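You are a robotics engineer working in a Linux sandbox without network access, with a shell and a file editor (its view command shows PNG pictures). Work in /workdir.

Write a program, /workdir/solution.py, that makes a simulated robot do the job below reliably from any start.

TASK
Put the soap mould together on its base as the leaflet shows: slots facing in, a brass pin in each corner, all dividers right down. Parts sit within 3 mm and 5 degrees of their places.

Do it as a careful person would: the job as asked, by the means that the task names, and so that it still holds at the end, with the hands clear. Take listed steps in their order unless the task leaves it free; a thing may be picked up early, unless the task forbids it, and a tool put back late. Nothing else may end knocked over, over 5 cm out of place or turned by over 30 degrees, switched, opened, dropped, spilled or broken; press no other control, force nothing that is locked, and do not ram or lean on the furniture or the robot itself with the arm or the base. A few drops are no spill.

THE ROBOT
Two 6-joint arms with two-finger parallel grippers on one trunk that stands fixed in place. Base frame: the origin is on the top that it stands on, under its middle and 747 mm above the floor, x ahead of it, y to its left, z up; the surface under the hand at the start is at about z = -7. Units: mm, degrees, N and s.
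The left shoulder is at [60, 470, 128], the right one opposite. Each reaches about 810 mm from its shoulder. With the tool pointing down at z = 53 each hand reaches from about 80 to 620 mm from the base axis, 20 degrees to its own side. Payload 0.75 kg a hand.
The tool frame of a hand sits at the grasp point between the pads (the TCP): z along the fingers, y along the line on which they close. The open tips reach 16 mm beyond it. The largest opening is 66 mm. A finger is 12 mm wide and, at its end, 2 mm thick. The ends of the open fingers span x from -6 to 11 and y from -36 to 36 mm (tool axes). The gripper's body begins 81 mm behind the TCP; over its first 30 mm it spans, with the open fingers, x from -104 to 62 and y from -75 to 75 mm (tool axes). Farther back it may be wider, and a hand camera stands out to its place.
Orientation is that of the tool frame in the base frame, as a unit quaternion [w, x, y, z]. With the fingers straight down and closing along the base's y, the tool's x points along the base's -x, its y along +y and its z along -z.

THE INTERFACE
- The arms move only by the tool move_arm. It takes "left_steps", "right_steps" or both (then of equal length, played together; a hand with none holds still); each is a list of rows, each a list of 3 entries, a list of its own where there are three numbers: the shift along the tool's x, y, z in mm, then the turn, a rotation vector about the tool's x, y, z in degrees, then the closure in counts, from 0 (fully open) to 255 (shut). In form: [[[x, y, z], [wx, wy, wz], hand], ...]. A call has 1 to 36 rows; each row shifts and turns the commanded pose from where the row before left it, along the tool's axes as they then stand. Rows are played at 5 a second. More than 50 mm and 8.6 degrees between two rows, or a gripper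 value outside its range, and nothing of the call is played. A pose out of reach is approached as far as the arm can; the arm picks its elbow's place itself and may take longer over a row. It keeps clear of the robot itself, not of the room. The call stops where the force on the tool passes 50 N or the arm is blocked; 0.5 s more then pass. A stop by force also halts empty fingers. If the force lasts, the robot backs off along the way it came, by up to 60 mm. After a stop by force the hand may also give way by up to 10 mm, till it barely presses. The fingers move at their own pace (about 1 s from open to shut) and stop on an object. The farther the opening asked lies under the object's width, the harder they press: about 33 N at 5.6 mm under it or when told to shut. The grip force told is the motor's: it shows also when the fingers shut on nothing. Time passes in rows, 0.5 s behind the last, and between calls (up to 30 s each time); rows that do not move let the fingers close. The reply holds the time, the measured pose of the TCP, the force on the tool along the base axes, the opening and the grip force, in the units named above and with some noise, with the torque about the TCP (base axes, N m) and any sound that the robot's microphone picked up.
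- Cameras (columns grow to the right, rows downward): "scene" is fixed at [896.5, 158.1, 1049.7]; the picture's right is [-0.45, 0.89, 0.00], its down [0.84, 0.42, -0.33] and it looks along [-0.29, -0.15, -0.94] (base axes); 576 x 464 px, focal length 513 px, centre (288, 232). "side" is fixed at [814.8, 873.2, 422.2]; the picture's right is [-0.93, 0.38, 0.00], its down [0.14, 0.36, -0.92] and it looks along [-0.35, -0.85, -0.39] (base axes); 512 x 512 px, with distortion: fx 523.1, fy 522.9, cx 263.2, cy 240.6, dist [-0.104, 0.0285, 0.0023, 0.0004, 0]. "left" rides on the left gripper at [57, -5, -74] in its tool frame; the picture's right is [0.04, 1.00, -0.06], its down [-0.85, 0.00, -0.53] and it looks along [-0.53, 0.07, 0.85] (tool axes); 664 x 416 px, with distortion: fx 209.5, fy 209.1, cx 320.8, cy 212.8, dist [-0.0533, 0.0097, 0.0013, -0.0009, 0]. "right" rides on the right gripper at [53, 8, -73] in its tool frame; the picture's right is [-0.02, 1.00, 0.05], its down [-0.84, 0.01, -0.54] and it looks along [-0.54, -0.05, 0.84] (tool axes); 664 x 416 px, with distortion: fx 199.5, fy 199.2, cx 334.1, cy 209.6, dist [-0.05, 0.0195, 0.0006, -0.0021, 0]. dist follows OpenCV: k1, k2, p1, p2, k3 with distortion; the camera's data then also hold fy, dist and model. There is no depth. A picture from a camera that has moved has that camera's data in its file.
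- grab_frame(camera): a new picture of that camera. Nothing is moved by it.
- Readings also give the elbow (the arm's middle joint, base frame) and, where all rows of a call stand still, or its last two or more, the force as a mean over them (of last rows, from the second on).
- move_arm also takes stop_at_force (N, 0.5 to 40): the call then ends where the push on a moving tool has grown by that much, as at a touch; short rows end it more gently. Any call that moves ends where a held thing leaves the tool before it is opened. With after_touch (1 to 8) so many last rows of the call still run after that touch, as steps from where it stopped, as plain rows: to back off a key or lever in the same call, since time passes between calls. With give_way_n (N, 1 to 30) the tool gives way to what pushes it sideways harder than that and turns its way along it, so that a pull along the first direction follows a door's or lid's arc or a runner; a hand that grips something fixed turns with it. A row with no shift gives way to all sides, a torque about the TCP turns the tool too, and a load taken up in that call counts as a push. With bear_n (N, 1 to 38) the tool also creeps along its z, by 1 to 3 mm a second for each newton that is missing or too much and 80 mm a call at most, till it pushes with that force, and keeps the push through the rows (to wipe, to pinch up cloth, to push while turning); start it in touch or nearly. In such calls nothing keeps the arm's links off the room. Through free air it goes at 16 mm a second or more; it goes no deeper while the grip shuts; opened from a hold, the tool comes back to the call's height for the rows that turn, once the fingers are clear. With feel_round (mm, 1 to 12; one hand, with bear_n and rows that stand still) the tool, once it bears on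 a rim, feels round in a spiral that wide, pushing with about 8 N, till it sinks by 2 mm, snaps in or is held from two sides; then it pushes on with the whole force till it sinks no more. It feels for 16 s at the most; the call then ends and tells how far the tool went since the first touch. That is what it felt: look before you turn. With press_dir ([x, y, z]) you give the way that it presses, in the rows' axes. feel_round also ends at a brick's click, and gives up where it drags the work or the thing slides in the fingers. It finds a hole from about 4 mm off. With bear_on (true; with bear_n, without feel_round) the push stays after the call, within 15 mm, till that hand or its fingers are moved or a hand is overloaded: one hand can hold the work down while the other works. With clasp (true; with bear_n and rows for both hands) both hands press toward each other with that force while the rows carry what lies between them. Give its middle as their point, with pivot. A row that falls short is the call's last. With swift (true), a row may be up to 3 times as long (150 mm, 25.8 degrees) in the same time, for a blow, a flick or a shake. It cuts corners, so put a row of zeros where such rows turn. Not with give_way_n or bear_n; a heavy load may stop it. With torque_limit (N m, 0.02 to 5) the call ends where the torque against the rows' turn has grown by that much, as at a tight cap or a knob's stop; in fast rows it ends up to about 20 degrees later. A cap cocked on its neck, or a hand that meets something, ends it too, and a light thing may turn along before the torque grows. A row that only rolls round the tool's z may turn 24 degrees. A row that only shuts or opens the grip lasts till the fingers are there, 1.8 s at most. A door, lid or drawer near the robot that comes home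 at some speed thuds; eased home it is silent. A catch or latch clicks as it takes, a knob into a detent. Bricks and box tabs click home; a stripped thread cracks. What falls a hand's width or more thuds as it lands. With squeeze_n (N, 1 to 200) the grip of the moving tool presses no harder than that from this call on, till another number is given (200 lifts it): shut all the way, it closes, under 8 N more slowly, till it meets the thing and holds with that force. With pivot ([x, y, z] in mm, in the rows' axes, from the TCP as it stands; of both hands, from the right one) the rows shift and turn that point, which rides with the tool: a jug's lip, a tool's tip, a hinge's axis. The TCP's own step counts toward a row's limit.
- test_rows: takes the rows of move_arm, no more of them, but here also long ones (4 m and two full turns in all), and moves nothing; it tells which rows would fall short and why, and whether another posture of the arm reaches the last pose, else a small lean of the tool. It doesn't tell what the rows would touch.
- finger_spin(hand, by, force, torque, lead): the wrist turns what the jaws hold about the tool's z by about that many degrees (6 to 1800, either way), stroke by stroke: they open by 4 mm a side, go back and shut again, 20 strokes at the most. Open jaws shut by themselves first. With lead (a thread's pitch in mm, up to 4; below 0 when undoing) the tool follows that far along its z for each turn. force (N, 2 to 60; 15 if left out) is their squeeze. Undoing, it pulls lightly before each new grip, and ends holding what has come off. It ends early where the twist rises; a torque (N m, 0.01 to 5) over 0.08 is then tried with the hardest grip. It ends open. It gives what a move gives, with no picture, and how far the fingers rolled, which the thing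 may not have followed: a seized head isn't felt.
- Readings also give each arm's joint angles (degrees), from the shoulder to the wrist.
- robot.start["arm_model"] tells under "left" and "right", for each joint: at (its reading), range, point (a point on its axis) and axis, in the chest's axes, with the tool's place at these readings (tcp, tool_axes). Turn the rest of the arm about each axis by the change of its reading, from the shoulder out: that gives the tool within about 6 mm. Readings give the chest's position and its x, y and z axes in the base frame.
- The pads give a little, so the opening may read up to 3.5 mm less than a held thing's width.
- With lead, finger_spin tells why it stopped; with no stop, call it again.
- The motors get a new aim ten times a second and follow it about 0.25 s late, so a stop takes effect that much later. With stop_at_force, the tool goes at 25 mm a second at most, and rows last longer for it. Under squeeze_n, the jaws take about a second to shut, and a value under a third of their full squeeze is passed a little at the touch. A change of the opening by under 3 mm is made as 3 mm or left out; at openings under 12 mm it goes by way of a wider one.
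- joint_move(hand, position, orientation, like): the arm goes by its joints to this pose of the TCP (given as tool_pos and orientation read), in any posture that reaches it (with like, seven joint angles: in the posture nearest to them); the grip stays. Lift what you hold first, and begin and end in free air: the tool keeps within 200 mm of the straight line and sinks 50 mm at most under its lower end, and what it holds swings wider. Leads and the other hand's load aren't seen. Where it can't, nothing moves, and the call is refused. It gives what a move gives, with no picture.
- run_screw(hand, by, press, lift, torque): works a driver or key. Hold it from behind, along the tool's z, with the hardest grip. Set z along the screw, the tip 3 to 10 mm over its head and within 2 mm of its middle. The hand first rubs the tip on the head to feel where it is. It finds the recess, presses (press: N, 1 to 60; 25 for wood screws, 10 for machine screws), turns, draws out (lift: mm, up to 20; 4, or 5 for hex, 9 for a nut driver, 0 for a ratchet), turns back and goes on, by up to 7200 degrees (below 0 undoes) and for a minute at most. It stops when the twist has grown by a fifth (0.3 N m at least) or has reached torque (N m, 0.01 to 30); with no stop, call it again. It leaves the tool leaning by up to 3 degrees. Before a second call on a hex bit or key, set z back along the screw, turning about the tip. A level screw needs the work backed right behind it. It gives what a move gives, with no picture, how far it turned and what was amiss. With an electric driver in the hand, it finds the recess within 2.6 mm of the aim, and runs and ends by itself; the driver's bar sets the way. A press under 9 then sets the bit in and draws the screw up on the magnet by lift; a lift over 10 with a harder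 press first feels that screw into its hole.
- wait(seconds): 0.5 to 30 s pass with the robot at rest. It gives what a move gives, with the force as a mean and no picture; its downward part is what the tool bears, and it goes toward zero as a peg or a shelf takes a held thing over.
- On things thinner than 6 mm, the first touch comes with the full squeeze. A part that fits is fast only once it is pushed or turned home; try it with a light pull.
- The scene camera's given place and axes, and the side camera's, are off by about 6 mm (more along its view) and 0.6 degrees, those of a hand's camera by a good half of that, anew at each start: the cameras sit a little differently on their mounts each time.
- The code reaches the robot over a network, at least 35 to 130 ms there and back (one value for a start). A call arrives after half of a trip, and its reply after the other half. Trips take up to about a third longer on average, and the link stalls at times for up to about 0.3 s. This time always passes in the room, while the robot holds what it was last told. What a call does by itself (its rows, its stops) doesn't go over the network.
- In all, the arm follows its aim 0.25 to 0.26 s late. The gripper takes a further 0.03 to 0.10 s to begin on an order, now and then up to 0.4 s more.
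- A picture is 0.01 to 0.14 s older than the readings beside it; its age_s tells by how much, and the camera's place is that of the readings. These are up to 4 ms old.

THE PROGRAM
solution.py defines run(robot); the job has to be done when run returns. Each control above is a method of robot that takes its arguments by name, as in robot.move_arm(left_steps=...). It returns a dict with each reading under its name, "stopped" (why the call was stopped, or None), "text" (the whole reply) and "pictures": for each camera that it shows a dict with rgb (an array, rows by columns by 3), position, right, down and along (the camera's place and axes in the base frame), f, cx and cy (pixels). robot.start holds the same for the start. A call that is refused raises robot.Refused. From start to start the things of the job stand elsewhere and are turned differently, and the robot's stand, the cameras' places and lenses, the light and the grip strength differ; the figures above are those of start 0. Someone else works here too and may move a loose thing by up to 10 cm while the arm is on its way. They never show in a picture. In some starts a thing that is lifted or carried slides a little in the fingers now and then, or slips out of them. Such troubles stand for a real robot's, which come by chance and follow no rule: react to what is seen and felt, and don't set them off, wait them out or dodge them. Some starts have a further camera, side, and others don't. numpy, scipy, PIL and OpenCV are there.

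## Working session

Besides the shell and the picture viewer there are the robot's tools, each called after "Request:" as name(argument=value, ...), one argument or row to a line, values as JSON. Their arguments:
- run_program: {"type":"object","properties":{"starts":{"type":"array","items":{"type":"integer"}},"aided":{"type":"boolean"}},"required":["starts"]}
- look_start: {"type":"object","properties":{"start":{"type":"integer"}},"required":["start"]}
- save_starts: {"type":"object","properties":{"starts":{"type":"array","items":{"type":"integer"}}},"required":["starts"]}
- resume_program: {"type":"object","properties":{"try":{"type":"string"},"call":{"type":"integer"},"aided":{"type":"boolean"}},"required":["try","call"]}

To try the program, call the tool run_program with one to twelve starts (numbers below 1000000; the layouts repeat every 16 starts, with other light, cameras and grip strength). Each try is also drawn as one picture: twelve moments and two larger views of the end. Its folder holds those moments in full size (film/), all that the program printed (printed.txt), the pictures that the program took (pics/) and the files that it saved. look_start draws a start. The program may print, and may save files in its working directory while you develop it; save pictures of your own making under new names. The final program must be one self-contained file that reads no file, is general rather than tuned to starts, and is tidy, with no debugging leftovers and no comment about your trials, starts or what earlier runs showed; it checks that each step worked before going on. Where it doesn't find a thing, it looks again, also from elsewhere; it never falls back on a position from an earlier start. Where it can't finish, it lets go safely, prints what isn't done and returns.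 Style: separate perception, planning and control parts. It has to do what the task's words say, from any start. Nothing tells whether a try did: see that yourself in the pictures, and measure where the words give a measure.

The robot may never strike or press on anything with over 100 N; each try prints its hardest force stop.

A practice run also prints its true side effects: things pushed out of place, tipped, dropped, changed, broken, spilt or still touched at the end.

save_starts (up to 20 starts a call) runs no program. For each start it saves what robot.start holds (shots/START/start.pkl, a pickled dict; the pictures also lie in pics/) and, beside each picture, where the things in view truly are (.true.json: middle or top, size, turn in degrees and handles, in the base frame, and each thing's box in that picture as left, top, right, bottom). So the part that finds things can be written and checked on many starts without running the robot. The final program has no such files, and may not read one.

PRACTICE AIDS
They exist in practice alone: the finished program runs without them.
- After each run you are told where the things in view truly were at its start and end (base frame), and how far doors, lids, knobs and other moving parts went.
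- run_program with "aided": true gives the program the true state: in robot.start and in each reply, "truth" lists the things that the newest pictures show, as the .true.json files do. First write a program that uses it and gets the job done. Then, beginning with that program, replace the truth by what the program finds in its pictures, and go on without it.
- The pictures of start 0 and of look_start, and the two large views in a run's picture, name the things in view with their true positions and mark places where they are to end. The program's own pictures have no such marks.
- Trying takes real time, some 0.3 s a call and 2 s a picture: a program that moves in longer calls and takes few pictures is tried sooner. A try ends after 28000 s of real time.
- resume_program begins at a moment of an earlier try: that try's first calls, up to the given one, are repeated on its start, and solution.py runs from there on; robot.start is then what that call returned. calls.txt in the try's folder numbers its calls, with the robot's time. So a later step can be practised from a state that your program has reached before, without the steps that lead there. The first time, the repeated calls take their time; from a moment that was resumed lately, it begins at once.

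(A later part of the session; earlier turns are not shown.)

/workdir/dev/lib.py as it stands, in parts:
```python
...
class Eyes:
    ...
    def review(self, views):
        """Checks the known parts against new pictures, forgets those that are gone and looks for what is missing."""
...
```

```bash
cd /workdir && cat src/f_world.py src/f_world2.py; ls runs/019_start20/pics | head -30
```

```text
# ======================================================================================================
# Perception: what is where
# ======================================================================================================


class Body(Node):
    """A thing on the table, with the tool poses at which picking it up has failed."""

    def __init__(self, kind, pose, shape):
        super().__init__(kind, pose, shape)
        self.failed_picks = []


Misfit = namedtuple('Misfit', 'beside above turned')


class Seat:
    """The place of one part on the base."""

    def __init__(self, world, kind, place):
        self.world, self.kind, self.place = world, kind, place

    @property
    def local(self):
        return move(np.multiply(self.place[:3], self.world.scale)) @ turn('z', self.place[3])

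    @property
    def pose(self):
        return self.world.base.pose @ self.local

    @property
    def ends(self):
        """Two points at the far ends of the part, in its frame."""
        half = SLABS[self.kind][0] if self.kind in SLABS else 0
        return np.array([(-half, 0, 20), (half, 0, 20 if half else PIN_TOP)]) * self.world.scale

    def relative(self, body):
        """A part's pose in the seat's frame, leaving out the turns that make no difference."""
        pose = inverse(self.pose) @ body.pose
        period = 360 if self.kind in WALLS else 180 if self.kind in DIVIDERS else 0.01
        return pose @ turn('z', wrap(heading(pose), period) - heading(pose))

    def misfit(self, body):
        """How far a part's worse end is beside and above its place, and how far the part is turned."""
        pose = self.relative(body)
        offsets = apply(pose, self.ends) - self.ends
        return Misfit(length(offsets[:, :2]).max(), offsets[:, 2].max(), length(to_twist(pose)[3:]))

    @property
    def occupant(self):
        """The part that has entered this seat, whether it is right down or not."""
        for body in self.world.of_kind(self.kind):
            beside, above, turned = self.misfit(body)
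            if body.parent in (None, self.world.base) and beside < 6 and above < ENTRY[self.kind] - 3 and turned < 10:
                return body
        return None

    @property
    def guides(self):
        return [seat for seat in self.world.seats if seat.kind == GUIDE[self.kind] and seat.occupant]

    def mating_pose(self):
        """The seat's pose, shifted along with the parts that guide into it."""
        guides = self.guides
        if not guides:
            return self.pose
        ends = self.ends * (1, 1, 0) + ENTRY[self.kind] * self.world.scale * UP
        moved = []
        for end in apply(self.pose, ends):
            guide = min(guides, key=lambda seat: length(seat.pose[:3, 3] - end))
            moved.append(apply(inverse(self.pose) @ guide.occupant.pose @ inverse(guide.pose), end))
        x, y, _ = moved[1] - moved[0]
        return self.pose @ shift(*np.mean(moved, 0)[:2]) @ turn('z', np.degrees(np.arctan2(y, x)))


class World:
    """All that is known about the things on the table."""

    def __init__(self):
        self.table, self.scale, self.shapes = -6.0, 1.0, make_shapes(1.0)
        self.bodies = []
        self.seats = [Seat(self, kind, place) for kind, places in SEATS.items() for place in places]

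    def add(self, kind, pose):
        self.bodies.append(Body(kind, pose, self.shapes[kind]))
        return self.bodies[-1]

    def of_kind(self, *kinds):
        return [body for body in self.bodies if body.kind in kinds]

    @property
    def base(self):
        return self.of_kind(BASE)[0]

    @property
    def stands(self):
        return self.of_kind(BASE, WALL_BOARD, PIN_BOARD)

    @property
    def mould(self):
        return [self.base] + [part for seat in self.seats if (part := seat.occupant)]

    def free_seats(self, kind):
        return [seat for seat in self.seats if seat.kind == kind and not seat.occupant]

    def missing(self, kind):
        return len(SEATS[kind]) - len(self.of_kind(kind))

    def loose(self, *kinds):
        mould = self.mould
        return [body for body in self.of_kind(*kinds) if body not in mould]

    def resize(self, scale):
        self.scale, self.shapes = scale, make_shapes(scale)
        for body in self.bodies:
            body.shape = self.shapes[body.kind]

ARM_SPREAD = np.array([1.8, 1.8, 1.8, 0.4, 0.4, 0.4])
GRIP_SPREAD = np.array([1.5, 0.4, 1.5, 1.0, 2.5, 0.7])
PLAY = np.array([0.6, 0.4, 0.15, 0.7, 0.08, 0.2])
SLIP_SPREAD = np.array([4.0, 0.4, 4.0, 1.0, 5.0, 0.7])
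SLIPS = np.outer([0, 10, -10, 20, -20, 32, -32, 45, -45], [0, 0, 0, 0, 1, 0])


def on_table(body, shift_spread, turn_spread, tilt_spread=0.01):
    """The freedom of a thing that rests on something level."""
    rise_spread = 0.01 + 0.4 * tilt_spread
    return Freedom(body, (shift_spread, shift_spread, rise_spread, tilt_spread, tilt_spread, turn_spread),
                   move(body.centre))


def at_rest(part, spread):
    return leaning(part, spread) or on_table(part, spread, spread * (2 if part.kind == PIN else 0.7), spread / 2)


def in_grip(arm, factor=1.0):
    return Freedom(arm.load, GRIP_SPREAD * factor, arm.tool.pose @ move(PAD))


def in_place(seat):
    """The play that a part has about its seat."""
    part = seat.occupant
    freedom = Freedom(part, PLAY, part.pose)
    twist = to_twist(seat.relative(part))
    freedom.restart(part.local @ inverse(seat.relative(part)))
    freedom.set(twist.clip(-2 * PLAY, 2 * PLAY))
    return freedom


def in_seat(part):
    """The freedom of a part deep in its seat. Of a pin only the head shows, but its hole keeps it upright."""
    if part.kind != PIN:
        return Freedom(part, (1, 0.7, 1.5, 1, 1.5, 0.7))
    head = move(apply(part.pose, part.shape.high * UP * HEAD_MIDDLE / PIN_TOP))
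    part.pose = head @ align(part.pose[:3, 2], UP) @ inverse(head) @ part.pose
    return Freedom(part, (1, 1, 1.5, 0.1, 0.1, 0.1), head)


class Eyes:
    """Takes pictures and brings the world's model into line with them."""

    def __init__(self, robot, world, arms):
        self.robot, self.world, self.arms = robot, world, arms
        self.overhead = Node('camera', camera_pose(robot.start['pictures']['scene']))

    def picture(self, camera):
        return self.robot.grab_frame(camera=camera)['pictures'][camera]

    def scene(self):
        return View(self.picture('scene'), self.overhead)

    def of(self, arm):
        return HandView(self.picture(arm.side), arm)

    def outlines(self, views, wanted):
        return [Outline(view, self.world.bodies + [arm.tool for arm in self.arms if arm is not view.arm], wanted, 3)
                for view in views]

    def watch(self, arms, anchors, subject, others=(), arrived=False):
        """Places the hands by the anchors and fits the freedoms; gives the evidence for subject and anchors."""
        def fit():
            for widths in ((2.5, 1.8), (1.2, 0.9, 0.7)):
                drawn = self.outlines(views, anchors + [body])
                refine(drawn, [subject, *roots, *others], widths)
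            return drawn

        body, views = subject.node, [self.of(arm) for arm in arms]
        roots = [Freedom(arm.root, ARM_SPREAD * (1 if arrived else 0.4), arm.tool.pose) for arm in arms]
        if arrived:
            for outline, root in zip(self.outlines(views, anchors), roots):
                search([outline], root, 16)
                refine([outline], [root], (2, 1.5))
        search(self.outlines(views, [body]), subject, 20)
        outlines = fit()
        if body.parent in [arm.tool for arm in self.arms] and evidence(outlines, body) < 0.42:
            slip = Freedom(body, SLIP_SPREAD, body.parent.pose @ move(PAD))
            relocate(lambda: self.outlines(views, [body]), slip, SLIPS)
            subject.restart(body.local)
            outlines = fit()
        anchored = [o.support()[np.isin(o.owner, [o.bodies.index(body) for body in anchors])] for o in outlines]
        return evidence(outlines, body), np.concatenate(anchored + [[0]]).mean()

    def register(self, view):
        """Places one picture's camera by the known things in it."""
        camera = Freedom(view.camera, ARM_SPREAD)
        refine([Outline(view, self.world.bodies, self.world.stands + self.world.of_kind(*SLABS))], [camera],
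               (3, 2, 1.5, 1))

    def review(self, views):
        """Checks the known parts against new pictures, forgets those that are gone and looks for what is missing."""
        world = self.world
        for part in world.of_kind(*SEATS):
            rest = [body for body in world.bodies if body is not part]
            close = [view for view in best_views(views, rest, part, 5) if length(view.eye - part.centre) < 450]
            if close and examine(views, rest, part) < 0.36:
                world.bodies.remove(part)
        self.find_missing(views)

    def find_missing(self, views):
        for fallen, kind in [*itertools.product((False, True), SLABS), (False, PIN)]:
            if self.world.missing(kind):
                find(kind, self.world.missing(kind), views, self.world, fallen)
593_right.json
593_right.png
597_right.json
597_right.png
598_left.json
598_left.png
603_right.json
603_right.png
604_left.json
604_left.png
609_right.json
609_right.png
610_left.json
610_left.png
617_right.json
617_right.png
618_left.json
618_left.png
627_right.json
627_right.png
628_left.json
628_left.png
633_right.json
633_right.png
634_left.json
634_left.png
636_right.json
636_right.png
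637_left.json
637_left.png
```

```bash
cd /workdir && ls runs/019_start20/pics/*.png | head -24 | xargs -n1 basename | tr '\n' ' '; python - <<'E'
import cv2,numpy as np
ims=[cv2.imread(f'runs/019_start20/o{n:03d}.jpg') for n in (4,9)]
print([i.shape for i in ims])
cv2.imwrite('v/a.png',np.vstack(ims))
E
```

```text
593_right.png 597_right.png 598_left.png 603_right.png 604_left.png 609_right.png 610_left.png 617_right.png 618_left.png 627_right.png 628_left.png 633_right.png 634_left.png 636_right.png 637_left.png 639_right.png 640_left.png 643_right.png 644_left.png 648_left.png 651_left.png 658_left.png 661_left.png 662_right.png [(832, 2656, 3), (832, 2656, 3)]
```

View /workdir/v/a.png

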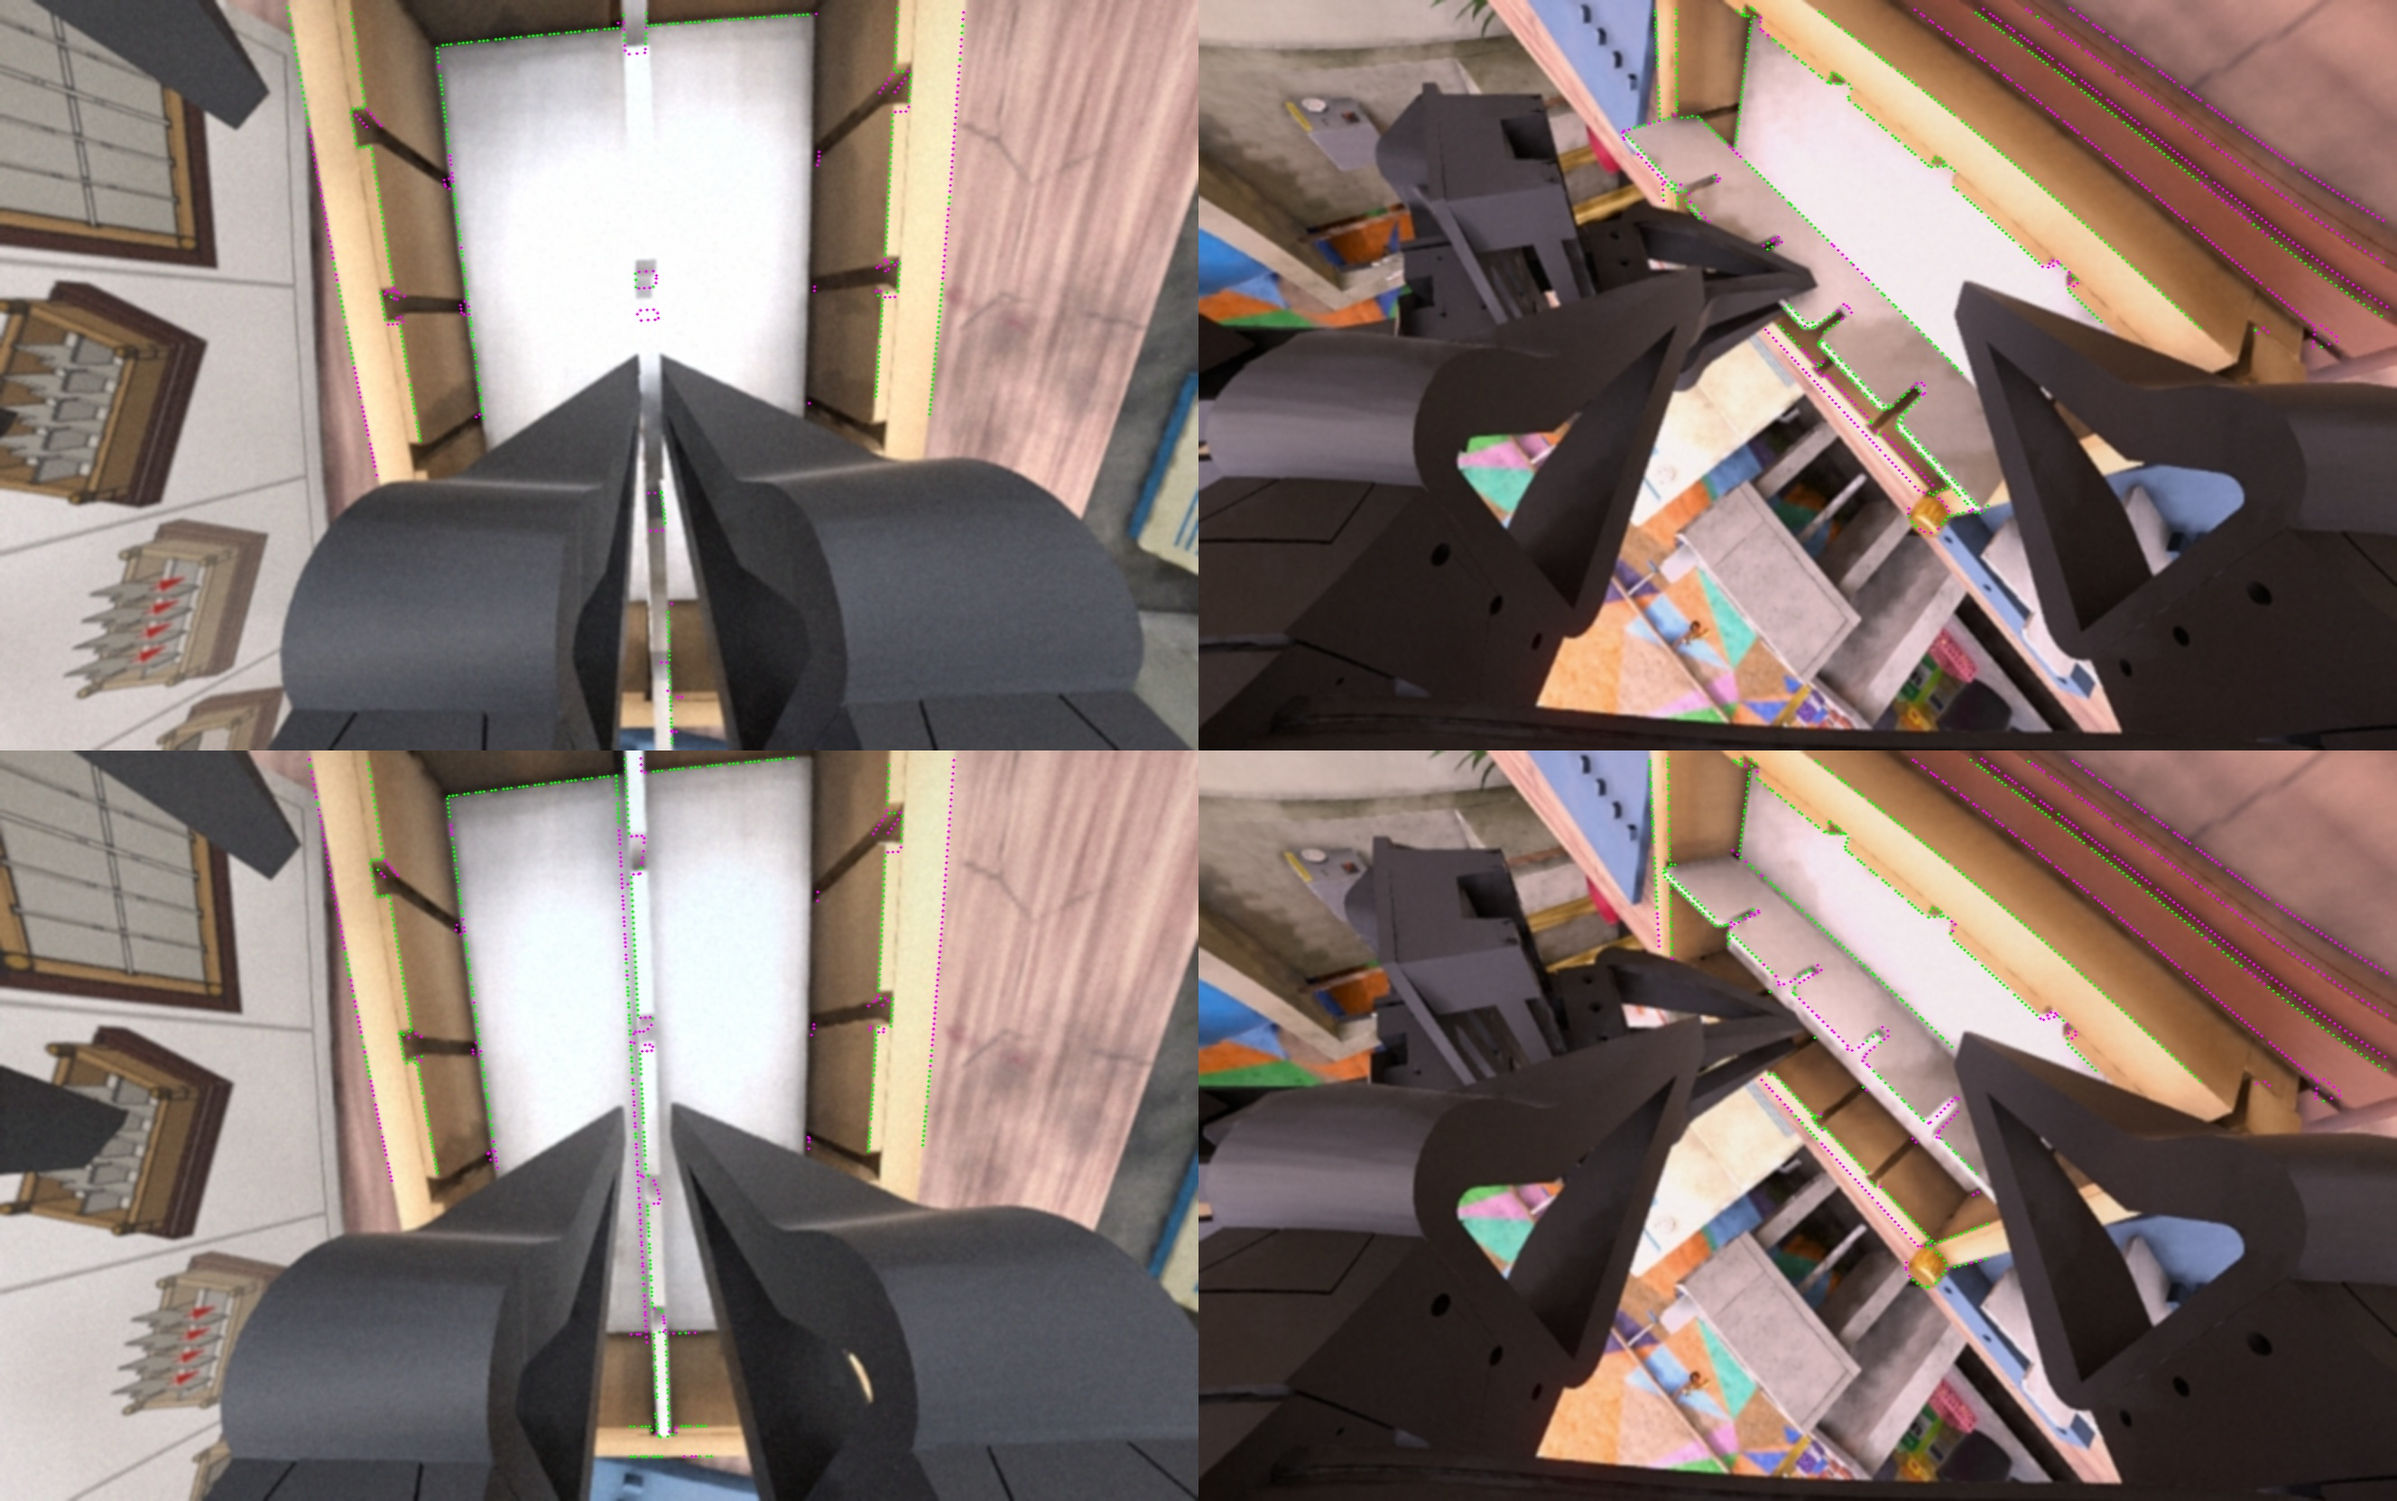

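```bash
cd /workdir
cat src/e_finding.py
```

```text
# ======================================================================================================
# Perception: finding things of unknown place
# ======================================================================================================

WORKSPACE = np.array([(60.0, -760.0), (860.0, 760.0)])
TONE_SPREAD = {WOOD: (0.35, 0.25, 0.35), WHITE: (0.35, 0.22, 0.22), BLUE: (0.55, 0.35, 0.3), PAPER: (0.55, 0.3, 0.2)}


@dataclass
class Posture:
    """How a kind of thing may rest: its poses over a level spot, and the plain face that then shows."""

    kind: str
    poses: np.ndarray
    face: np.ndarray
    material: int

    def probes(self):
        """Points just inside the face's edges, points just outside, and the edge that each is on."""
        inside, outside = [], []
        for a, b, c in zip(self.face, np.roll(self.face, -1, 0), np.roll(self.face, -2, 0)):
            count = int(np.clip(length(b - a) / 14, 2, 12))
            points = a + np.outer(np.arange(count) + 0.5, b - a) / count
            points = points[np.abs(points[:, 0]) > (26 if self.kind == CROSS_DIVIDER else -1)]
            inside.append(points + unit(c - b) * min(4, length(c - b) / 2))
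            outside.append(points - unit(c - b) * 4)
        return np.vstack(inside + outside), np.repeat(np.arange(4), [len(points) for points in inside])


def postures(kind, scale):
    """The usual posture of a kind first, then the one it falls into."""
    def rectangle(x, y, z):
        return np.array([(-x, -y, z), (x, -y, z), (x, y, z), (-x, y, z)]) * scale

    both_ways = turn('z', [0, 180])
    if kind == LEAFLET:
        sheet = apply(turn('x', LEAFLET_SLOPE), [(-210, 0, 0), (210, 0, 0), (210, 297, 0), (-210, 297, 0)])
        return [Posture(kind, both_ways[:1], sheet, PAPER)]
    if kind in THICKNESS:
        x, y, z, material = {BASE: (112.5, 65.5, LINER_TOP, WHITE), WALL_BOARD: (135, 115, 0, BLUE),
                             PIN_BOARD: (125, 95, 0, BLUE)}[kind]
        poses = shift(z=THICKNESS[kind] * scale) @ both_ways[:1 + (kind == PIN_BOARD)]
        return [Posture(kind, poses, rectangle(x, y, z + THICKNESS[kind]), material)]
    x, y, z = SLABS[kind]
    material = WOOD if kind in WALLS else WHITE
    flat = shift(z=y * scale) @ both_ways @ turn('x', 90) @ shift(z=-z / 2 * scale)
    return [Posture(kind, both_ways[:1], rectangle(x, y, z), material),
            Posture(kind, flat, rectangle(x, z / 2, 2 * y), material)]


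class Scan:
    """A picture together with what the known bodies hide and explain in it."""

    def __init__(self, view, bodies):
        self.view = view
        grid = np.mgrid[1:view.size[1]:3, 1:view.size[0]:3][::-1].transpose(1, 2, 0)
        depth, _, material, _ = cast(bodies, view.eye, view.rays(grid.reshape(-1, 2)))
        self.depth, material = (cv2.resize(np.float32(a).reshape(grid.shape[:2]), view.size.tolist(),
                                           interpolation=cv2.INTER_NEAREST) for a in (depth.clip(0, 9e3), material))
        near_wood, near_pin = (cv2.dilate(np.float32(material == m), np.ones((7, 7))) for m in (WOOD, BRASS))
        self.yellow = (palette_in(view, bodies)[TABLE, 0, 2] - view.tone[..., 2] - 0.25 * near_wood) * (1 - near_pin)

    def at(self, image, points):
        """An image's values at these points, and what this picture's word counts for there."""
        pixels, distance = self.view.project(points), length(points - self.view.eye)
        shown = self.view.sees(pixels) & (lookup(self.depth, pixels) > distance - 6)
        return lookup(image, pixels), shown * np.minimum(1, 1.3 * self.view.focal[0] / distance) ** 2


def looks_like(tones, material):
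    return np.exp(-((((tones - tone(PALETTE[material, 0])) / TONE_SPREAD[material]) ** 2).sum(-1) / 4) ** 2)


def face_merit(scans, posture, spots):
    """For each spot, how much the pictures look like the face's colour within an edge all round."""
    probes, edge = posture.probes()
    points = apply(spots, probes)
    total, seen = np.zeros((2, len(spots), len(edge)))
    for scan in scans:
        (inside, outside), (weight, _) = (np.split(a, 2, 1) for a in scan.at(scan.view.tone, points))
        step = length(inside - outside) if posture.material != WHITE else (inside - outside)[..., 0]
        total += weight * looks_like(inside, posture.material) * np.clip(step / 0.25, 0, 1) ** 2
        seen += weight
    merit = total / np.maximum(seen, 0.15)
    weakest = np.minimum(merit[:, edge == 0].mean(1), merit[:, edge == 2].mean(1))
    overall = total.sum(1) / np.maximum(seen, 0.15).sum(1)
    return (overall + weakest) / 2 if posture.kind in SLABS else overall


def face_edges(scan, posture, level):
    """The straight edges, laid on a level, that have the face's colour on their left."""
    ends = scan.view.on_level(scan.view.segments, level).reshape(-1, 2, 3)
    ends = ends[((ends[..., :2] > WORKSPACE[0]) & (ends[..., :2] < WORKSPACE[1])).all((1, 2))]
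    ends = np.vstack([ends, ends[:, ::-1]])
    tones, weight = scan.at(scan.view.tone, ends.mean(1) + 2.5 * np.cross(UP, unit(ends[:, 1] - ends[:, 0])))
    worth = looks_like(tones, posture.material) * np.sqrt(weight) * np.minimum(length(ends[:, 1] - ends[:, 0]), 50)
    return ends[np.argsort(-worth)[:min(100, np.sum(worth > 8))]]


def face_spots(scans, posture, level, count):
    """The likeliest spots for a face, grown from the straight edges in the pictures."""
    rng = np.random.default_rng(0)
    ends = np.vstack([face_edges(scan, posture, level + posture.face[0, 2]) for scan in scans])
    x, y, _ = (ends[:, 1] - ends[:, 0]).T
    spots = []
    for k in range(1 if posture.kind == LEAFLET or posture.kind in SLABS else 2):
        for share in (0, 0.5, 1):
            anchor = posture.face[k] + share * (posture.face[k + 1] - posture.face[k])
            spots.append(move(ends[:, 0] + share * (ends[:, 1] - ends[:, 0]))
                         @ turn('z', np.degrees(np.arctan2(y, x)) - 90 * k) @ move(-anchor))
    spots = np.concatenate(spots)
    if not len(spots):
        return []
    spots = spots[distinct(spots, face_merit(scans, posture, spots), 5 * count + 10, 8)]
    for spread in ((30, 2, 1.5), (12, 3, 1.5), (5, 1.2, 0.8), (2, 0.6, 0.4)):
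        x, y, yaw = (rng.normal(size=(50, 3)) * spread * (rng.random((50, 3)) < 0.6) * (np.arange(50) > 0)[:, None]).T
        trials = spots[:, None] @ shift(x, y) @ turn('z', yaw)
        merit = face_merit(scans, posture, trials.reshape(-1, 4, 4)).reshape(len(spots), -1)
        spots = trials[np.arange(len(spots)), merit.argmax(1)]
    return [(merit[k].max(), spots[k]) for k in distinct(spots, merit.max(1), count, 12)]


def distinct(spots, merit, count, gap):
    """The indices of the best spots that do not lie on one another."""
    merit, chosen = merit.copy(), []
    while len(chosen) < count and merit.max() >= 0:
        chosen.append(merit.argmax())
        relative = inverse(spots[chosen[-1]]) @ spots
        near = (np.abs(relative[:, :2, 3]) < (4 * gap, gap)).all(1)
        merit[near & (np.abs(wrap(heading(relative), 180)) < gap)] = -1
    return chosen


def rough_scale(views, table):
    """The size of the parts, going by the base's white liner."""
    scales, scans = np.arange(0.9, 1.11, 0.025), [Scan(view, []) for view in views]
    merits = [sum(merit for merit, _ in face_spots(scans, postures(BASE, k)[0], table, 1)) for k in scales]
    return scales[np.argmax(merits)]


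def pin_poses(scans, world, count):
    """The likeliest poses for pins: a yellow blob in all pictures, with a yellow streak from it."""
    grid = np.stack(np.meshgrid(*(np.arange(a, b, 4.0) for a, b in WORKSPACE.T), [0.0], indexing='ij'), -1)[:, :, 0]
    levels = world.table + world.scale * np.array([9, 21, 33, 45, 57, 69, 78, 87])
    total, seen = np.zeros((2, len(levels)) + grid.shape[:2], np.float32)
    for scan, (k, level) in itertools.product(scans, enumerate(levels)):
        yellow, weight = scan.at(scan.yellow, grid + level * UP)
        core = cv2.morphologyEx(yellow.clip(0), cv2.MORPH_OPEN, np.ones((3, 3)))
        blob = cv2.blur(cv2.morphologyEx(core, cv2.MORPH_TOPHAT, np.ones((9, 9))), (3, 3))
        total[k] += weight * np.tanh(blob / 0.35) ** 2
        seen[k] += weight
    merit, poses = total / (seen + 0.4), []
    for _ in range(count):
        k, i, j = np.unravel_index(merit.argmax(), merit.shape)
        merit[max(k - 2, 0):k + 3, max(i - 4, 0):i + 5, max(j - 4, 0):j + 5] = 0
        poses.append(pin_near(scans, world, grid[i, j] + levels[k] * UP))
    return poses


def pin_near(scans, world, head):
    """The merit of a pin with its head near a point, and its poses: the best suited and the upright one."""
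    rng = np.random.default_rng(0)
    heads, axes = np.tile(head, (600, 1)), unit(rng.normal(size=(600, 3)))
    behind = np.array([-4, 0, 4, 14, 22, 30, 38, 46, 56]) * world.scale
    across = np.where(behind < 5, [[-14], [-5], [5], [14]], [[-7], [-0.5], [0.5], [7]]) * world.scale
    for spread in (4.0, 3.0, 3.0, 2.0, 1.0, 0.5):
        line = heads[:, None] - behind[:, None] * axes[:, None]
        total, seen = np.zeros((2,) + line.shape[:2])
        for scan in scans:
            side = unit(np.cross(axes, heads - scan.view.eye))
            yellow, weight = scan.at(scan.yellow, line[:, None] + across[..., None] * side[:, None, None])
            ridge = yellow[:, 1:3].min(1) - np.maximum(yellow[:, ::3].max(1), -0.4 * (behind > 5))
            total += weight[:, 1:3].min(1) * np.tanh(np.maximum(ridge, 0) / 0.3) ** 2
            seen += weight[:, 1:3].min(1)
        merit = ((total + 0.08) / (seen + 0.3)).mean(1) * (line[:, -1, 2] > world.table - 2)
        best = np.repeat(np.argsort(-merit * (heads[:, 2] > world.table + 5))[:15], 20)
        jitter = rng.normal(size=(2, 300, 3)) * spread * (np.arange(300) > 0)[:, None]
        heads, axes = heads[best] + jitter[0], unit(axes[best] + jitter[1] / 35)
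    return merit.max(), move(heads[0]) @ [align(UP, axes[0]), np.eye(4)] @ shift(z=-HEAD_MIDDLE * world.scale)


def exposure(view, points, bodies):
    """The share of these points that a camera has in free sight."""
    depth = cast(bodies, view.eye, unit(points - view.eye))[0]
    return np.mean(view.sees(view.project(points)) & (depth > length(points - view.eye) - 4))


def best_views(views, bodies, body, count):
    """The views that show most of a body."""
    points = apply(body.pose, body.shape.edge_points[0][::12])
    sizes = [exposure(view, points, bodies) * view.focal[0] / length(body.centre - view.eye) for view in views]
    return [views[k] for k in np.argsort(sizes)[::-1][:count] if sizes[k] > 0.05]


def evidence(outlines, body):
    """How well the pictures bear out a body's edges, from 0 to 1; its weakest stretch counts extra."""
    support = np.concatenate([o.support()[o.of(body)] for o in outlines] + [[]])
    if len(support) < 8:
        return 0.0
    local = apply(inverse(body.pose), np.vstack([o.points[o.of(body)] for o in outlines]))
    stretches = np.array_split(support[np.argsort(local[:, 2 if body.kind == PIN else 0])], 5)
    return 0.6 * support.mean() + 0.4 * min(stretch.mean() for stretch in stretches)


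def relocate(draw, freedom, jumps):
    """Fits a body anew from each of several starts, and leaves it where the evidence is clearly best."""
    body = freedom.node
    home = best = body.local
    most = evidence(draw(), body) + 0.1
    for jump in jumps:
        freedom.restart(home @ freedom.offset @ from_twist(jump) @ inverse(freedom.offset))
        search(draw(), freedom)
        outlines = draw()
        refine(outlines, [freedom])
        merit = evidence(outlines, body) * min(1, sum(map(len, outlines)) / 40)
        if merit > most:
            best, most = body.local, merit
    freedom.restart(best)


def leaning(body, spread):
    """The freedom of an upright pin, which stands in a hole and can only lean; None for anything else."""
    if body.kind == PIN and angle_between(body.pose[:3, 2], UP) < 10:
        return Freedom(body, (0.5, 0.5, 0.4, spread, spread, 0.01), body.pose)
    return None


def examine(views, bodies, body):
    """Fits a newly found body to the pictures and gives the evidence for it."""
    views, bodies = best_views(views, bodies, body, 5), bodies + [body]
    tilt = 0.1 if body.kind in THICKNESS else 5
    freedom = leaning(body, 2.5) or Freedom(body, (4, 4, 1.5, tilt, tilt if body.kind == PIN else tilt / 5, 2))
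    for widths in ((3, 2), (1.5, 1.0, 0.8)):
        outlines = [Outline(view, bodies, [body], spacing=2.5) for view in views]
        refine(outlines, [freedom], widths)
    return evidence(outlines, body)


def slot_side(views, bodies, wall):
    """How much more the wall's +y side shows dark slots than its other side does."""
    scale = wall.shape.high[2] / WALL_TOP
    x, k = combinations(SLOTS if wall.kind == LONG_WALL else [0], range(5))
    spots = np.c_[x, np.array([(8.3, 16), (8.3, 24), (8.3, 32), (8.3, 38), (6.2, 46.3)])[k]] * scale
    total, seen = np.zeros((2, 2))
    for view, (side, sign) in itertools.product(views, enumerate((1, -1))):
        points = apply(wall.pose, spots * (1, sign, 1) + np.outer((-9, 9, -1.5, 0, 1.5), (1, 0, 0))[:, None])
        pixels, sight = view.project(points), (points - view.eye).reshape(-1, 3)
        free = (cast(bodies, view.eye, unit(sight))[0] > length(sight) - 0.3).reshape(5, -1)
        weight = (free & view.sees(pixels)).all(0) * np.minimum(length(pixels[1] - pixels[0]) / 18, 1) ** 2
        light = lookup(view.tone, pixels)[..., 0]
        total[side] += weight @ np.tanh((light[:2].min(0) - light[2:].min(0)) / 0.25).clip(0)
        seen[side] += weight.sum()
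    return -np.diff((total + 0.3) / (seen + 1))[0]


def intrudes(body, bodies):
    """Whether a body lies where another one is known to be."""
    points = apply(body.pose, body.shape.edge_points[0][::10])
    for other in bodies:
        gaps = other.shape.distance(apply(inverse(other.pose), points))
        same_sort = (other.kind in THICKNESS) == (body.kind in THICKNESS)
        if np.mean(gaps < -4) > (0.5 if body.kind == PIN else 0.1) or (same_sort and np.mean(gaps < 2.5) > 0.3):
            return True
    return False


def find(kind, count, views, world, fallen=False):
    """Up to so many further things of a kind, which are added to the world."""
    scans = [Scan(view, world.bodies) for view in views]
    if kind == PIN:
        guesses = [(1, [board.pose @ move(spot * world.scale)]) for board in world.of_kind(PIN_BOARD)
                   for spot in PIN_STOCK] + pin_poses(scans, world, 14)
    else:
        posture = postures(kind, world.scale)[fallen]
        levels = [0] if kind in THICKNESS else [0, THICKNESS[PIN_BOARD], THICKNESS[BASE] + LINER_TOP]
        guesses = [(merit, spot @ posture.poses) for level in levels
                   for merit, spot in face_spots(scans, posture, world.table + level * world.scale, 12)]
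    found, failures, needed = [], 0, 0.25 if kind in THICKNESS else 0.33 if kind in WALLS else 0.42
    for merit, poses in sorted(guesses, key=lambda guess: -guess[0]):
        if len(found) == count or failures > 12 or merit < 0.12:
            break
        rivals = [Node(kind, pose, world.shapes[kind]) for pose in poses]
        rivals = [rival for rival in rivals if not intrudes(rival, world.bodies)]
        if rivals:
            scores = [examine(views, world.bodies, rival) for rival in rivals]
            body = rivals[int(np.argmax(scores))]
            if max(scores) > needed and not intrudes(body, world.bodies):
                backward = kind in WALLS and slot_side(views, world.bodies + [body], body) < 0
                found.append(world.add(kind, body.pose @ turn('z', 180 * backward)))
            else:
                failures += 1
    return found
```

```bash
cd /workdir && cat src/c_vision.py
```

```text
# ======================================================================================================
# Perception: fitting the models' edges to pictures
# ======================================================================================================

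# Typical colour of each material: on a face that looks up, and on a side.
PALETTE = np.array([[(226, 186, 135), (140, 105, 68)], [(238, 236, 236), (165, 162, 160)],
                    [(78, 104, 136), (44, 58, 76)], [(120, 72, 64), (70, 38, 32)],
                    [(215, 165, 68), (140, 105, 38)], [(42, 32, 26), (42, 32, 26)],
                    [(42, 40, 40), (42, 40, 40)], [(175, 165, 152), (165, 155, 142)],
                    [(185, 155, 110), (185, 155, 110)]], np.float32)


def tone(rgb):
    """Log brightness and two log colour ratios: steps in them do not depend on exposure or cast."""
    log = np.log(np.asarray(rgb, np.float32) + 14)
    return log @ np.array([[1 / 3, 1.8, 0], [1 / 3, -1.8, -1.5], [1 / 3, 0, 1.5]], np.float32)


def likeness(step, expected):
    """How well a tone step across an edge agrees with the expected one, from 0 to 1."""
    size = np.sqrt((expected ** 2).sum(-1)) + 1e-3
    along = (step * expected).sum(-1) / size
    across = np.maximum((step ** 2).sum(-1) - along ** 2, 0)
    strength = np.clip(along / (0.08 + 0.5 * size), 0, 1)
    return strength ** 2 * np.exp(-across / (2 * (0.06 + 0.42 * np.abs(along)) ** 2))


def lookup(image, pixels):
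    if not len(pixels):
        return np.zeros(pixels.shape[:-1] + image.shape[2:], image.dtype)
    flat = np.ascontiguousarray(pixels, np.float32).reshape(len(pixels), -1, 2)
    found = cv2.remap(image, flat, None, cv2.INTER_LINEAR, borderMode=cv2.BORDER_REPLICATE)
    return found.reshape(pixels.shape[:-1] + image.shape[2:])


class Node:
    """Something with a pose, which may ride on another node and may have a shape."""

    def __init__(self, kind, pose, shape=None, parent=None):
        self.kind, self.shape, self.parent = kind, shape, parent
        self.pose = pose

    @property
    def pose(self):
        return self.local if self.parent is None else self.parent.pose @ self.local

    @pose.setter
    def pose(self, pose):
        self.local = pose if self.parent is None else inverse(self.parent.pose) @ pose

    @property
    def centre(self):
        return self.pose[:3, 3] if self.shape is None else apply(self.pose, self.shape.centre)

    def ride_on(self, parent):
        pose = self.pose
        self.parent = parent
        self.pose = pose

    def follows(self, other):
        return self is other or (self.parent is not None and self.parent.follows(other))


class Freedom:
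    """How far a node may be from where it is believed to be: six spreads, in a frame of choice."""

    def __init__(self, node, spread, axes=None):
        self.node, self.spread = node, np.array(spread, float)
        axes = frame(node.pose[:3, :3], node.centre) if axes is None else axes
        self.offset = inverse(node.pose) @ axes
        self.restart(node.local)

    def restart(self, local):
        self.start = local
        self.set(np.zeros(6))

    def set(self, twist):
        self.twist = twist
        self.node.local = self.start @ self.offset @ from_twist(twist) @ inverse(self.offset)

    def motion(self, points):
        """How the points move with each of the six freedoms."""
        axes = self.node.pose @ self.offset
        directions = axes[:3, :3].T
        swing = np.cross(directions[None], (points - axes[:3, 3])[:, None]) * np.pi / 180
        return np.concatenate([np.broadcast_to(directions, swing.shape), swing], 1)


def camera_pose(picture):
    axes = np.array([picture['right'], picture['down'], picture['along']], float).T
    return frame(Rotation.from_matrix(axes).as_matrix(), picture['position'])


class View:
    """A picture, its lens and the node of its camera."""

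    def __init__(self, picture, camera):
        self.camera = camera
        self.rgb = cv2.GaussianBlur(np.asarray(picture['rgb'], np.float32), (0, 0), 0.6)
        self.tone = tone(self.rgb)
        self.size = np.array(self.rgb.shape[1::-1])
        self.focal = np.array([picture['f'], picture.get('fy', picture['f'])])
        self.middle = np.array([picture['cx'], picture['cy']]) - 0.5
        self.lens = np.array(picture.get('dist', np.zeros(5)), float)
        self.blind = np.zeros(self.rgb.shape[:2], np.uint8)

    def distort(self, flat):
        k1, k2, p1, p2, k3 = self.lens
        x, y = flat[..., 0], flat[..., 1]
        r = np.minimum(x * x + y * y, 5.0)
        gain = 1 + r * (k1 + r * (k2 + r * k3))
        return np.stack([x * gain + 2 * p1 * x * y + p2 * (r + 2 * x * x),
                         y * gain + 2 * p2 * x * y + p1 * (r + 2 * y * y)], -1) * self.focal + self.middle

    def project(self, points):
        local = apply(inverse(self.camera.pose), points)
        flat = np.clip(local[..., :2] / np.maximum(local[..., 2:], 1e-3), -5, 5)
        return self.distort(flat)

    def rays(self, pixels):
        flat = (pixels - self.middle) / self.focal
        for _ in range(8):
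            flat = flat + (pixels - self.distort(flat)) / self.focal * 0.8
        return unit(np.c_[flat, np.ones(len(flat))] @ self.camera.pose[:3, :3].T)

    def on_level(self, pixels, height):
        rays = self.rays(np.asarray(pixels, float))
        return self.eye + rays * (height - self.eye[2]) / np.minimum(rays[:, 2:], -1e-3)

    def sees(self, pixels):
        inside = ((pixels > 3) & (pixels < self.size - 4)).all(-1)
        index = np.clip(pixels, 0, self.size - 1).astype(int)
        return inside & (self.blind[index[..., 1], index[..., 0]] == 0)

    @property
    def eye(self):
        return self.camera.pose[:3, 3]

    @cached_property
    def segments(self):
        """The ends of the straight edges in brightness and in blueness."""
        planes = self.rgb.mean(2), np.clip(150 + 90 * self.tone[..., 2], 0, 255)
        found = [cv2.createLineSegmentDetector().detect(plane.astype(np.uint8))[0] for plane in planes]
        ends = np.vstack([np.zeros((0, 2, 2))] + [f.reshape(-1, 2, 2) for f in found if f is not None])
        return ends[self.sees(ends.mean(1)) & (length(ends[:, 1] - ends[:, 0]) > 12)].reshape(-1, 2)


class HandView(View):
    """A picture from a hand's camera, with the state of the arm that took it."""

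    def __init__(self, picture, arm):
        super().__init__(picture, Node('camera', np.eye(4), parent=arm.root))
        self.arm, self.reading, self.width = arm, arm.reading, arm.width
        self.place()

    def place(self):
        """Puts the camera where the arm's calibration has it, and masks the fingers."""
        tool = self.arm.root.pose @ self.arm.linkage.tool(self.reading + self.arm.offsets)
        self.camera.pose = tool @ self.arm.mount
        self.blind[:] = 0
        for solid in whole_fingers(self.width):
            pixels = self.project(apply(tool, solid.corners))
            cv2.fillConvexPoly(self.blind, cv2.convexHull(pixels.round().astype(np.int32)), 1)
        self.blind = cv2.dilate(self.blind, np.ones((7, 7), np.uint8))


def cast(bodies, eye, rays):
    """Depth, body index, material and face normal of what each ray meets first."""
    depth, index = np.full(len(rays), np.inf), np.full(len(rays), -1)
    material, normal = np.full(len(rays), TABLE), np.tile(UP, (len(rays), 1))
    for k, body in enumerate(bodies):
        pose = body.pose
        origin = apply(inverse(pose), eye)
        hit, t, stuff, face = body.shape.seen_from(origin).cast(origin, rays @ pose[:3, :3])
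        nearer = t < depth[hit]
        hit = hit[nearer]
        depth[hit], index[hit], material[hit] = t[nearer], k, stuff[nearer]
        normal[hit] = face[nearer] @ pose[:3, :3].T
    return depth, index, material, normal


def palette_in(view, bodies):
    """The materials' tones at this picture's exposure, with the table's taken from the picture."""
    grid = np.mgrid[8:view.size[0]:16, 8:view.size[1]:16].reshape(2, -1).T.astype(float)
    grid = grid[view.sees(grid)]
    _, _, material, normal = cast(bodies, view.eye, view.rays(grid))
    seen = lookup(view.rgb, grid)
    known = np.isin(material, (BLUE, RED, WOOD)) & (normal[:, 2] > 0.6)
    gain = np.median(seen[known].sum(1) / PALETTE[material[known], 0].sum(1)) if known.sum() > 10 else 1.0
    colours = np.minimum(PALETTE * np.clip(gain, 0.6, 1.8), 255)
    stands = np.reshape([body.centre for body in bodies if body.kind in THICKNESS], (-1, 1, 3))
    table = (material == TABLE) & (length(view.on_level(grid, 0) - stands) < 215).any(0)
    if table.sum() > 10:
        colours[TABLE] = 0.95 * np.median(seen[table], 0)
    return tone(colours)


class Outline:
    """Points on the bodies' visible edges in one view, with the tone step expected across each."""

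    def __init__(self, view, bodies, wanted=None, spacing=4.0):
        self.view, self.bodies = view, bodies
        found = [self._sample(view, body, k, spacing) for k, body in enumerate(bodies)
                 if wanted is None or body in wanted]
        points, tangents, owner = (np.concatenate(a) for a in zip(*found))
        sight = points - view.eye
        distance = np.linalg.norm(sight, axis=1)
        side = unit(np.cross(sight, tangents)) * distance[:, None] / view.focal[0]
        rays = unit(np.concatenate([sight + k * side for k in (-1.2, 1.2, -0.1, 0.1)]))
        depth, index, material, normal = (a.reshape((4, len(points)) + a.shape[1:])
                                          for a in cast(bodies, view.eye, rays))
        tones = palette_in(view, bodies)
        lit = np.clip(normal[..., 2:], 0, 1)
        shade = tones[material, 0] * lit + tones[material, 1] * (1 - lit)
        self.shiny = (material[:2] == BRASS).any(0)
        step = (shade[1] - shade[0]) * self.channels
        size = np.linalg.norm(step, axis=1)
        keep = (depth[2:].min(0) > distance - 2.5) & (index[2:] == owner).any(0) & (size > 0.12)
        keep &= ((shade[3] - shade[2]) * step).sum(1) > 0.5 * size ** 2
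        self.points, self.side, self.owner, self.step = points, side, owner, step.astype(np.float32)
        self.poses = [body.pose for body in bodies]
        self.restrict(keep)

    @staticmethod
    def _sample(view, body, index, spacing):
        pose = body.pose
        eye = apply(inverse(pose), view.eye)
        points, tangents, first, second = body.shape.seen_from(eye).edge_points
        sight = eye - points
        a, b = (sight * first).sum(1) > 0, (sight * second).sum(1) > 0
        shown = (a ^ b) | (a & ((first * second).sum(1) < 0.85))
        points, tangents = apply(pose, points[shown]), tangents[shown] @ pose[:3, :3].T
        pixels = view.project(points)
        run = length(view.project(points + tangents) - pixels) * view.sees(pixels)
        chosen = np.diff(np.floor(np.cumsum(run) / spacing), prepend=0) > 0
        return points[chosen], tangents[chosen], np.full(chosen.sum(), index)

    def __len__(self):
        return len(self.points)

    @property
    def channels(self):
        """The tones that count at each point. Brass may be of any brightness, but is always yellow."""
        return np.where(self.shiny[:, None], np.float32([0, 0, 1]), np.float32(1))

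    def restrict(self, keep):
        self.points, self.side, self.owner, self.step, self.shiny = (
            a[keep] for a in (self.points, self.side, self.owner, self.step, self.shiny))

    def of(self, body):
        return self.owner == self.bodies.index(body)

    def update(self):
        """Follows the bodies' present poses; gives the points' pixels and the edges' normals there."""
        for k, body in enumerate(self.bodies):
            mine, pose = self.owner == k, body.pose
            self.points[mine] = apply(pose @ inverse(self.poses[k]), self.points[mine])
            self.poses[k] = pose
        pixels = self.view.project(self.points)
        along = np.cross(self.side, unit(self.points - self.view.eye))
        tangent = unit(self.view.project(self.points + along) - pixels)
        return pixels, np.c_[-tangent[:, 1], tangent[:, 0]]

    def flow(self, freedom):
        """Pixels that each point moves for a unit of each of the six freedoms."""
        moved = np.array([body.follows(freedom.node) for body in self.bodies], float)[self.owner]
        moved -= self.view.camera.follows(freedom.node)
        flow, mine = np.zeros((len(self), 6, 2)), moved != 0
        points = self.points[mine][:, None]
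        nudged = points + 0.01 * freedom.motion(self.points[mine]) * moved[mine, None, None]
        flow[mine] = 100 * (self.view.project(nudged) - self.view.project(points))
        return flow

    def candidates(self, reach):
        """For each point, offsets along its normal where the picture has an edge, and their merit."""
        pixels, normals = self.update()
        offsets = np.arange(-reach - 2, reach + 2.1, 0.5)
        line = pixels[:, None] + offsets[:, None] * normals[:, None]
        tangent = (normals[:, ::-1] * [1, -1])[:, None]
        profile = sum(lookup(self.view.rgb, line + k * tangent) for k in (-1, 0, 1)) / 3
        tones = tone(profile) * self.channels[:, None]
        profile[self.shiny] = 100 * tones[self.shiny]
        merit = likeness(tones[:, 7:-1] - tones[:, 1:-7], self.step[:, None])
        slope = np.linalg.norm(profile[:, 2:] - profile[:, :-2], axis=2)
        before, here, after = slope[:, 2:-4], slope[:, 3:-3], slope[:, 4:-2]
        peak = (here >= before) & (here > after) & (here > 3)
        fine = 0.25 * (before - after) / np.minimum(before - 2 * here + after, -1e-6)
        return offsets[4:-4] + np.where(peak, fine, 0), merit * peak, normals

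    def support(self):
        """For each point, how well the picture shows an edge right there."""
        if not len(self):
            return np.zeros(0)
        offsets, merit, _ = self.candidates(2)
        return (np.minimum(merit * 2.5, 1) * np.exp(-(offsets / 1.5) ** 4)).max(1)


def search(outlines, freedom, reach=24, tries=1500):
    """Coarse search, within `reach` pixels, for the pose of one node that suits the pictures best."""
    rng = np.random.default_rng(0)
    cell, half = max(1.0, reach / 16), min(16, int(reach))
    size = 2 * half + 1
    grid = np.mgrid[-half:half + 1, -half:half + 1].reshape(2, -1).T[:, ::-1] * cell
    patches, flows = [], []
    for outline in outlines:
        pixels, normals = outline.update()
        flow = outline.flow(freedom)
        mine = rng.permutation(np.flatnonzero(flow.any((1, 2))))[:360 // len(outlines)]
        if len(mine):
            spots, probe = pixels[mine, None] + grid, normals[mine, None] * (0.5 + cell * 0.7)
            step = lookup(outline.view.tone, spots + probe) - lookup(outline.view.tone, spots - probe)
            step *= outline.channels[mine, None]
            patches.append(likeness(step, outline.step[mine, None]).reshape(-1, size, size))
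            flows.append(flow[mine] / cell)
    if not patches:
        return
    patches, flow = np.concatenate(patches), np.concatenate(flows).astype(np.float32)
    patches[:, [0, -1]] = patches[:, :, [0, -1]] = 0
    first = np.arange(len(flow)) * size * size
    trials = rng.normal(size=(tries, 6)) * freedom.spread
    for blur, shrink in ((2.5, 0.35), (1.6, 0.18), (1.0, 0.1), (0.6, 0.05), (0.5, 0.0)):
        trials[0] = freedom.twist
        smooth = cv2.GaussianBlur(patches.reshape(-1, size), (0, 0), blur).ravel() * (0.6 + blur * 0.7)
        moves = np.tensordot((trials - freedom.twist).astype(np.float32), flow, (1, 1))
        cells = np.clip(moves + half + 0.5, 0, size - 1).astype(np.int32)
        score = smooth[first + cells[..., 1] * size + cells[..., 0]].mean(1)
        score -= 0.003 * ((trials / freedom.spread) ** 2).sum(1)
        best = trials[np.argsort(-score)[:20]]
        jitter = rng.normal(size=(400, 6)) * np.where(rng.random((400, 6)) < 0.1, 1.0, shrink)
        trials = np.vstack([best[:1], best, np.repeat(best, 20, 0) + jitter * freedom.spread])
    freedom.set(best[0])


def refine(outlines, freedoms, widths=(2.5, 1.8, 1.2, 0.9, 0.7)):
    """Robust least squares on the edges; gives the covariance that remains."""
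    spread = np.concatenate([f.spread for f in freedoms])
    information = np.diag(spread ** -2)
    for width in widths:
        twist = np.concatenate([f.twist for f in freedoms])
        rows = []
        for outline in filter(len, outlines):
            offsets, merit, normals = outline.candidates(np.ceil(2.5 * width))
            slopes = np.hstack([np.einsum('nkc,nc->nk', outline.flow(f), normals) for f in freedoms])
            contrast = np.clip(np.linalg.norm(outline.step, axis=1) / 0.8, 0.2, 1)
            rows.append((offsets, merit, slopes, contrast))
        if not rows:
            break
        offsets, merit, slopes, contrast = (np.concatenate(a) for a in zip(*rows))
        change = np.zeros(len(spread))
        for _ in range(4):
            vote = merit * np.exp(-0.5 * ((offsets - (slopes @ change)[:, None]) / width) ** 2)
            pick = np.arange(len(vote)), vote.argmax(1)
            weight = contrast * vote[pick] / (vote[pick] + 0.15) / (1 + width ** 2)
            information = (slopes.T * weight) @ slopes + np.diag(spread ** -2)
            change = np.linalg.solve(information, slopes.T @ (weight * offsets[pick]) - twist / spread ** 2)
        for freedom, value in zip(freedoms, (twist + change).reshape(-1, 6)):
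            freedom.set(value)
    return np.linalg.inv(information)
```

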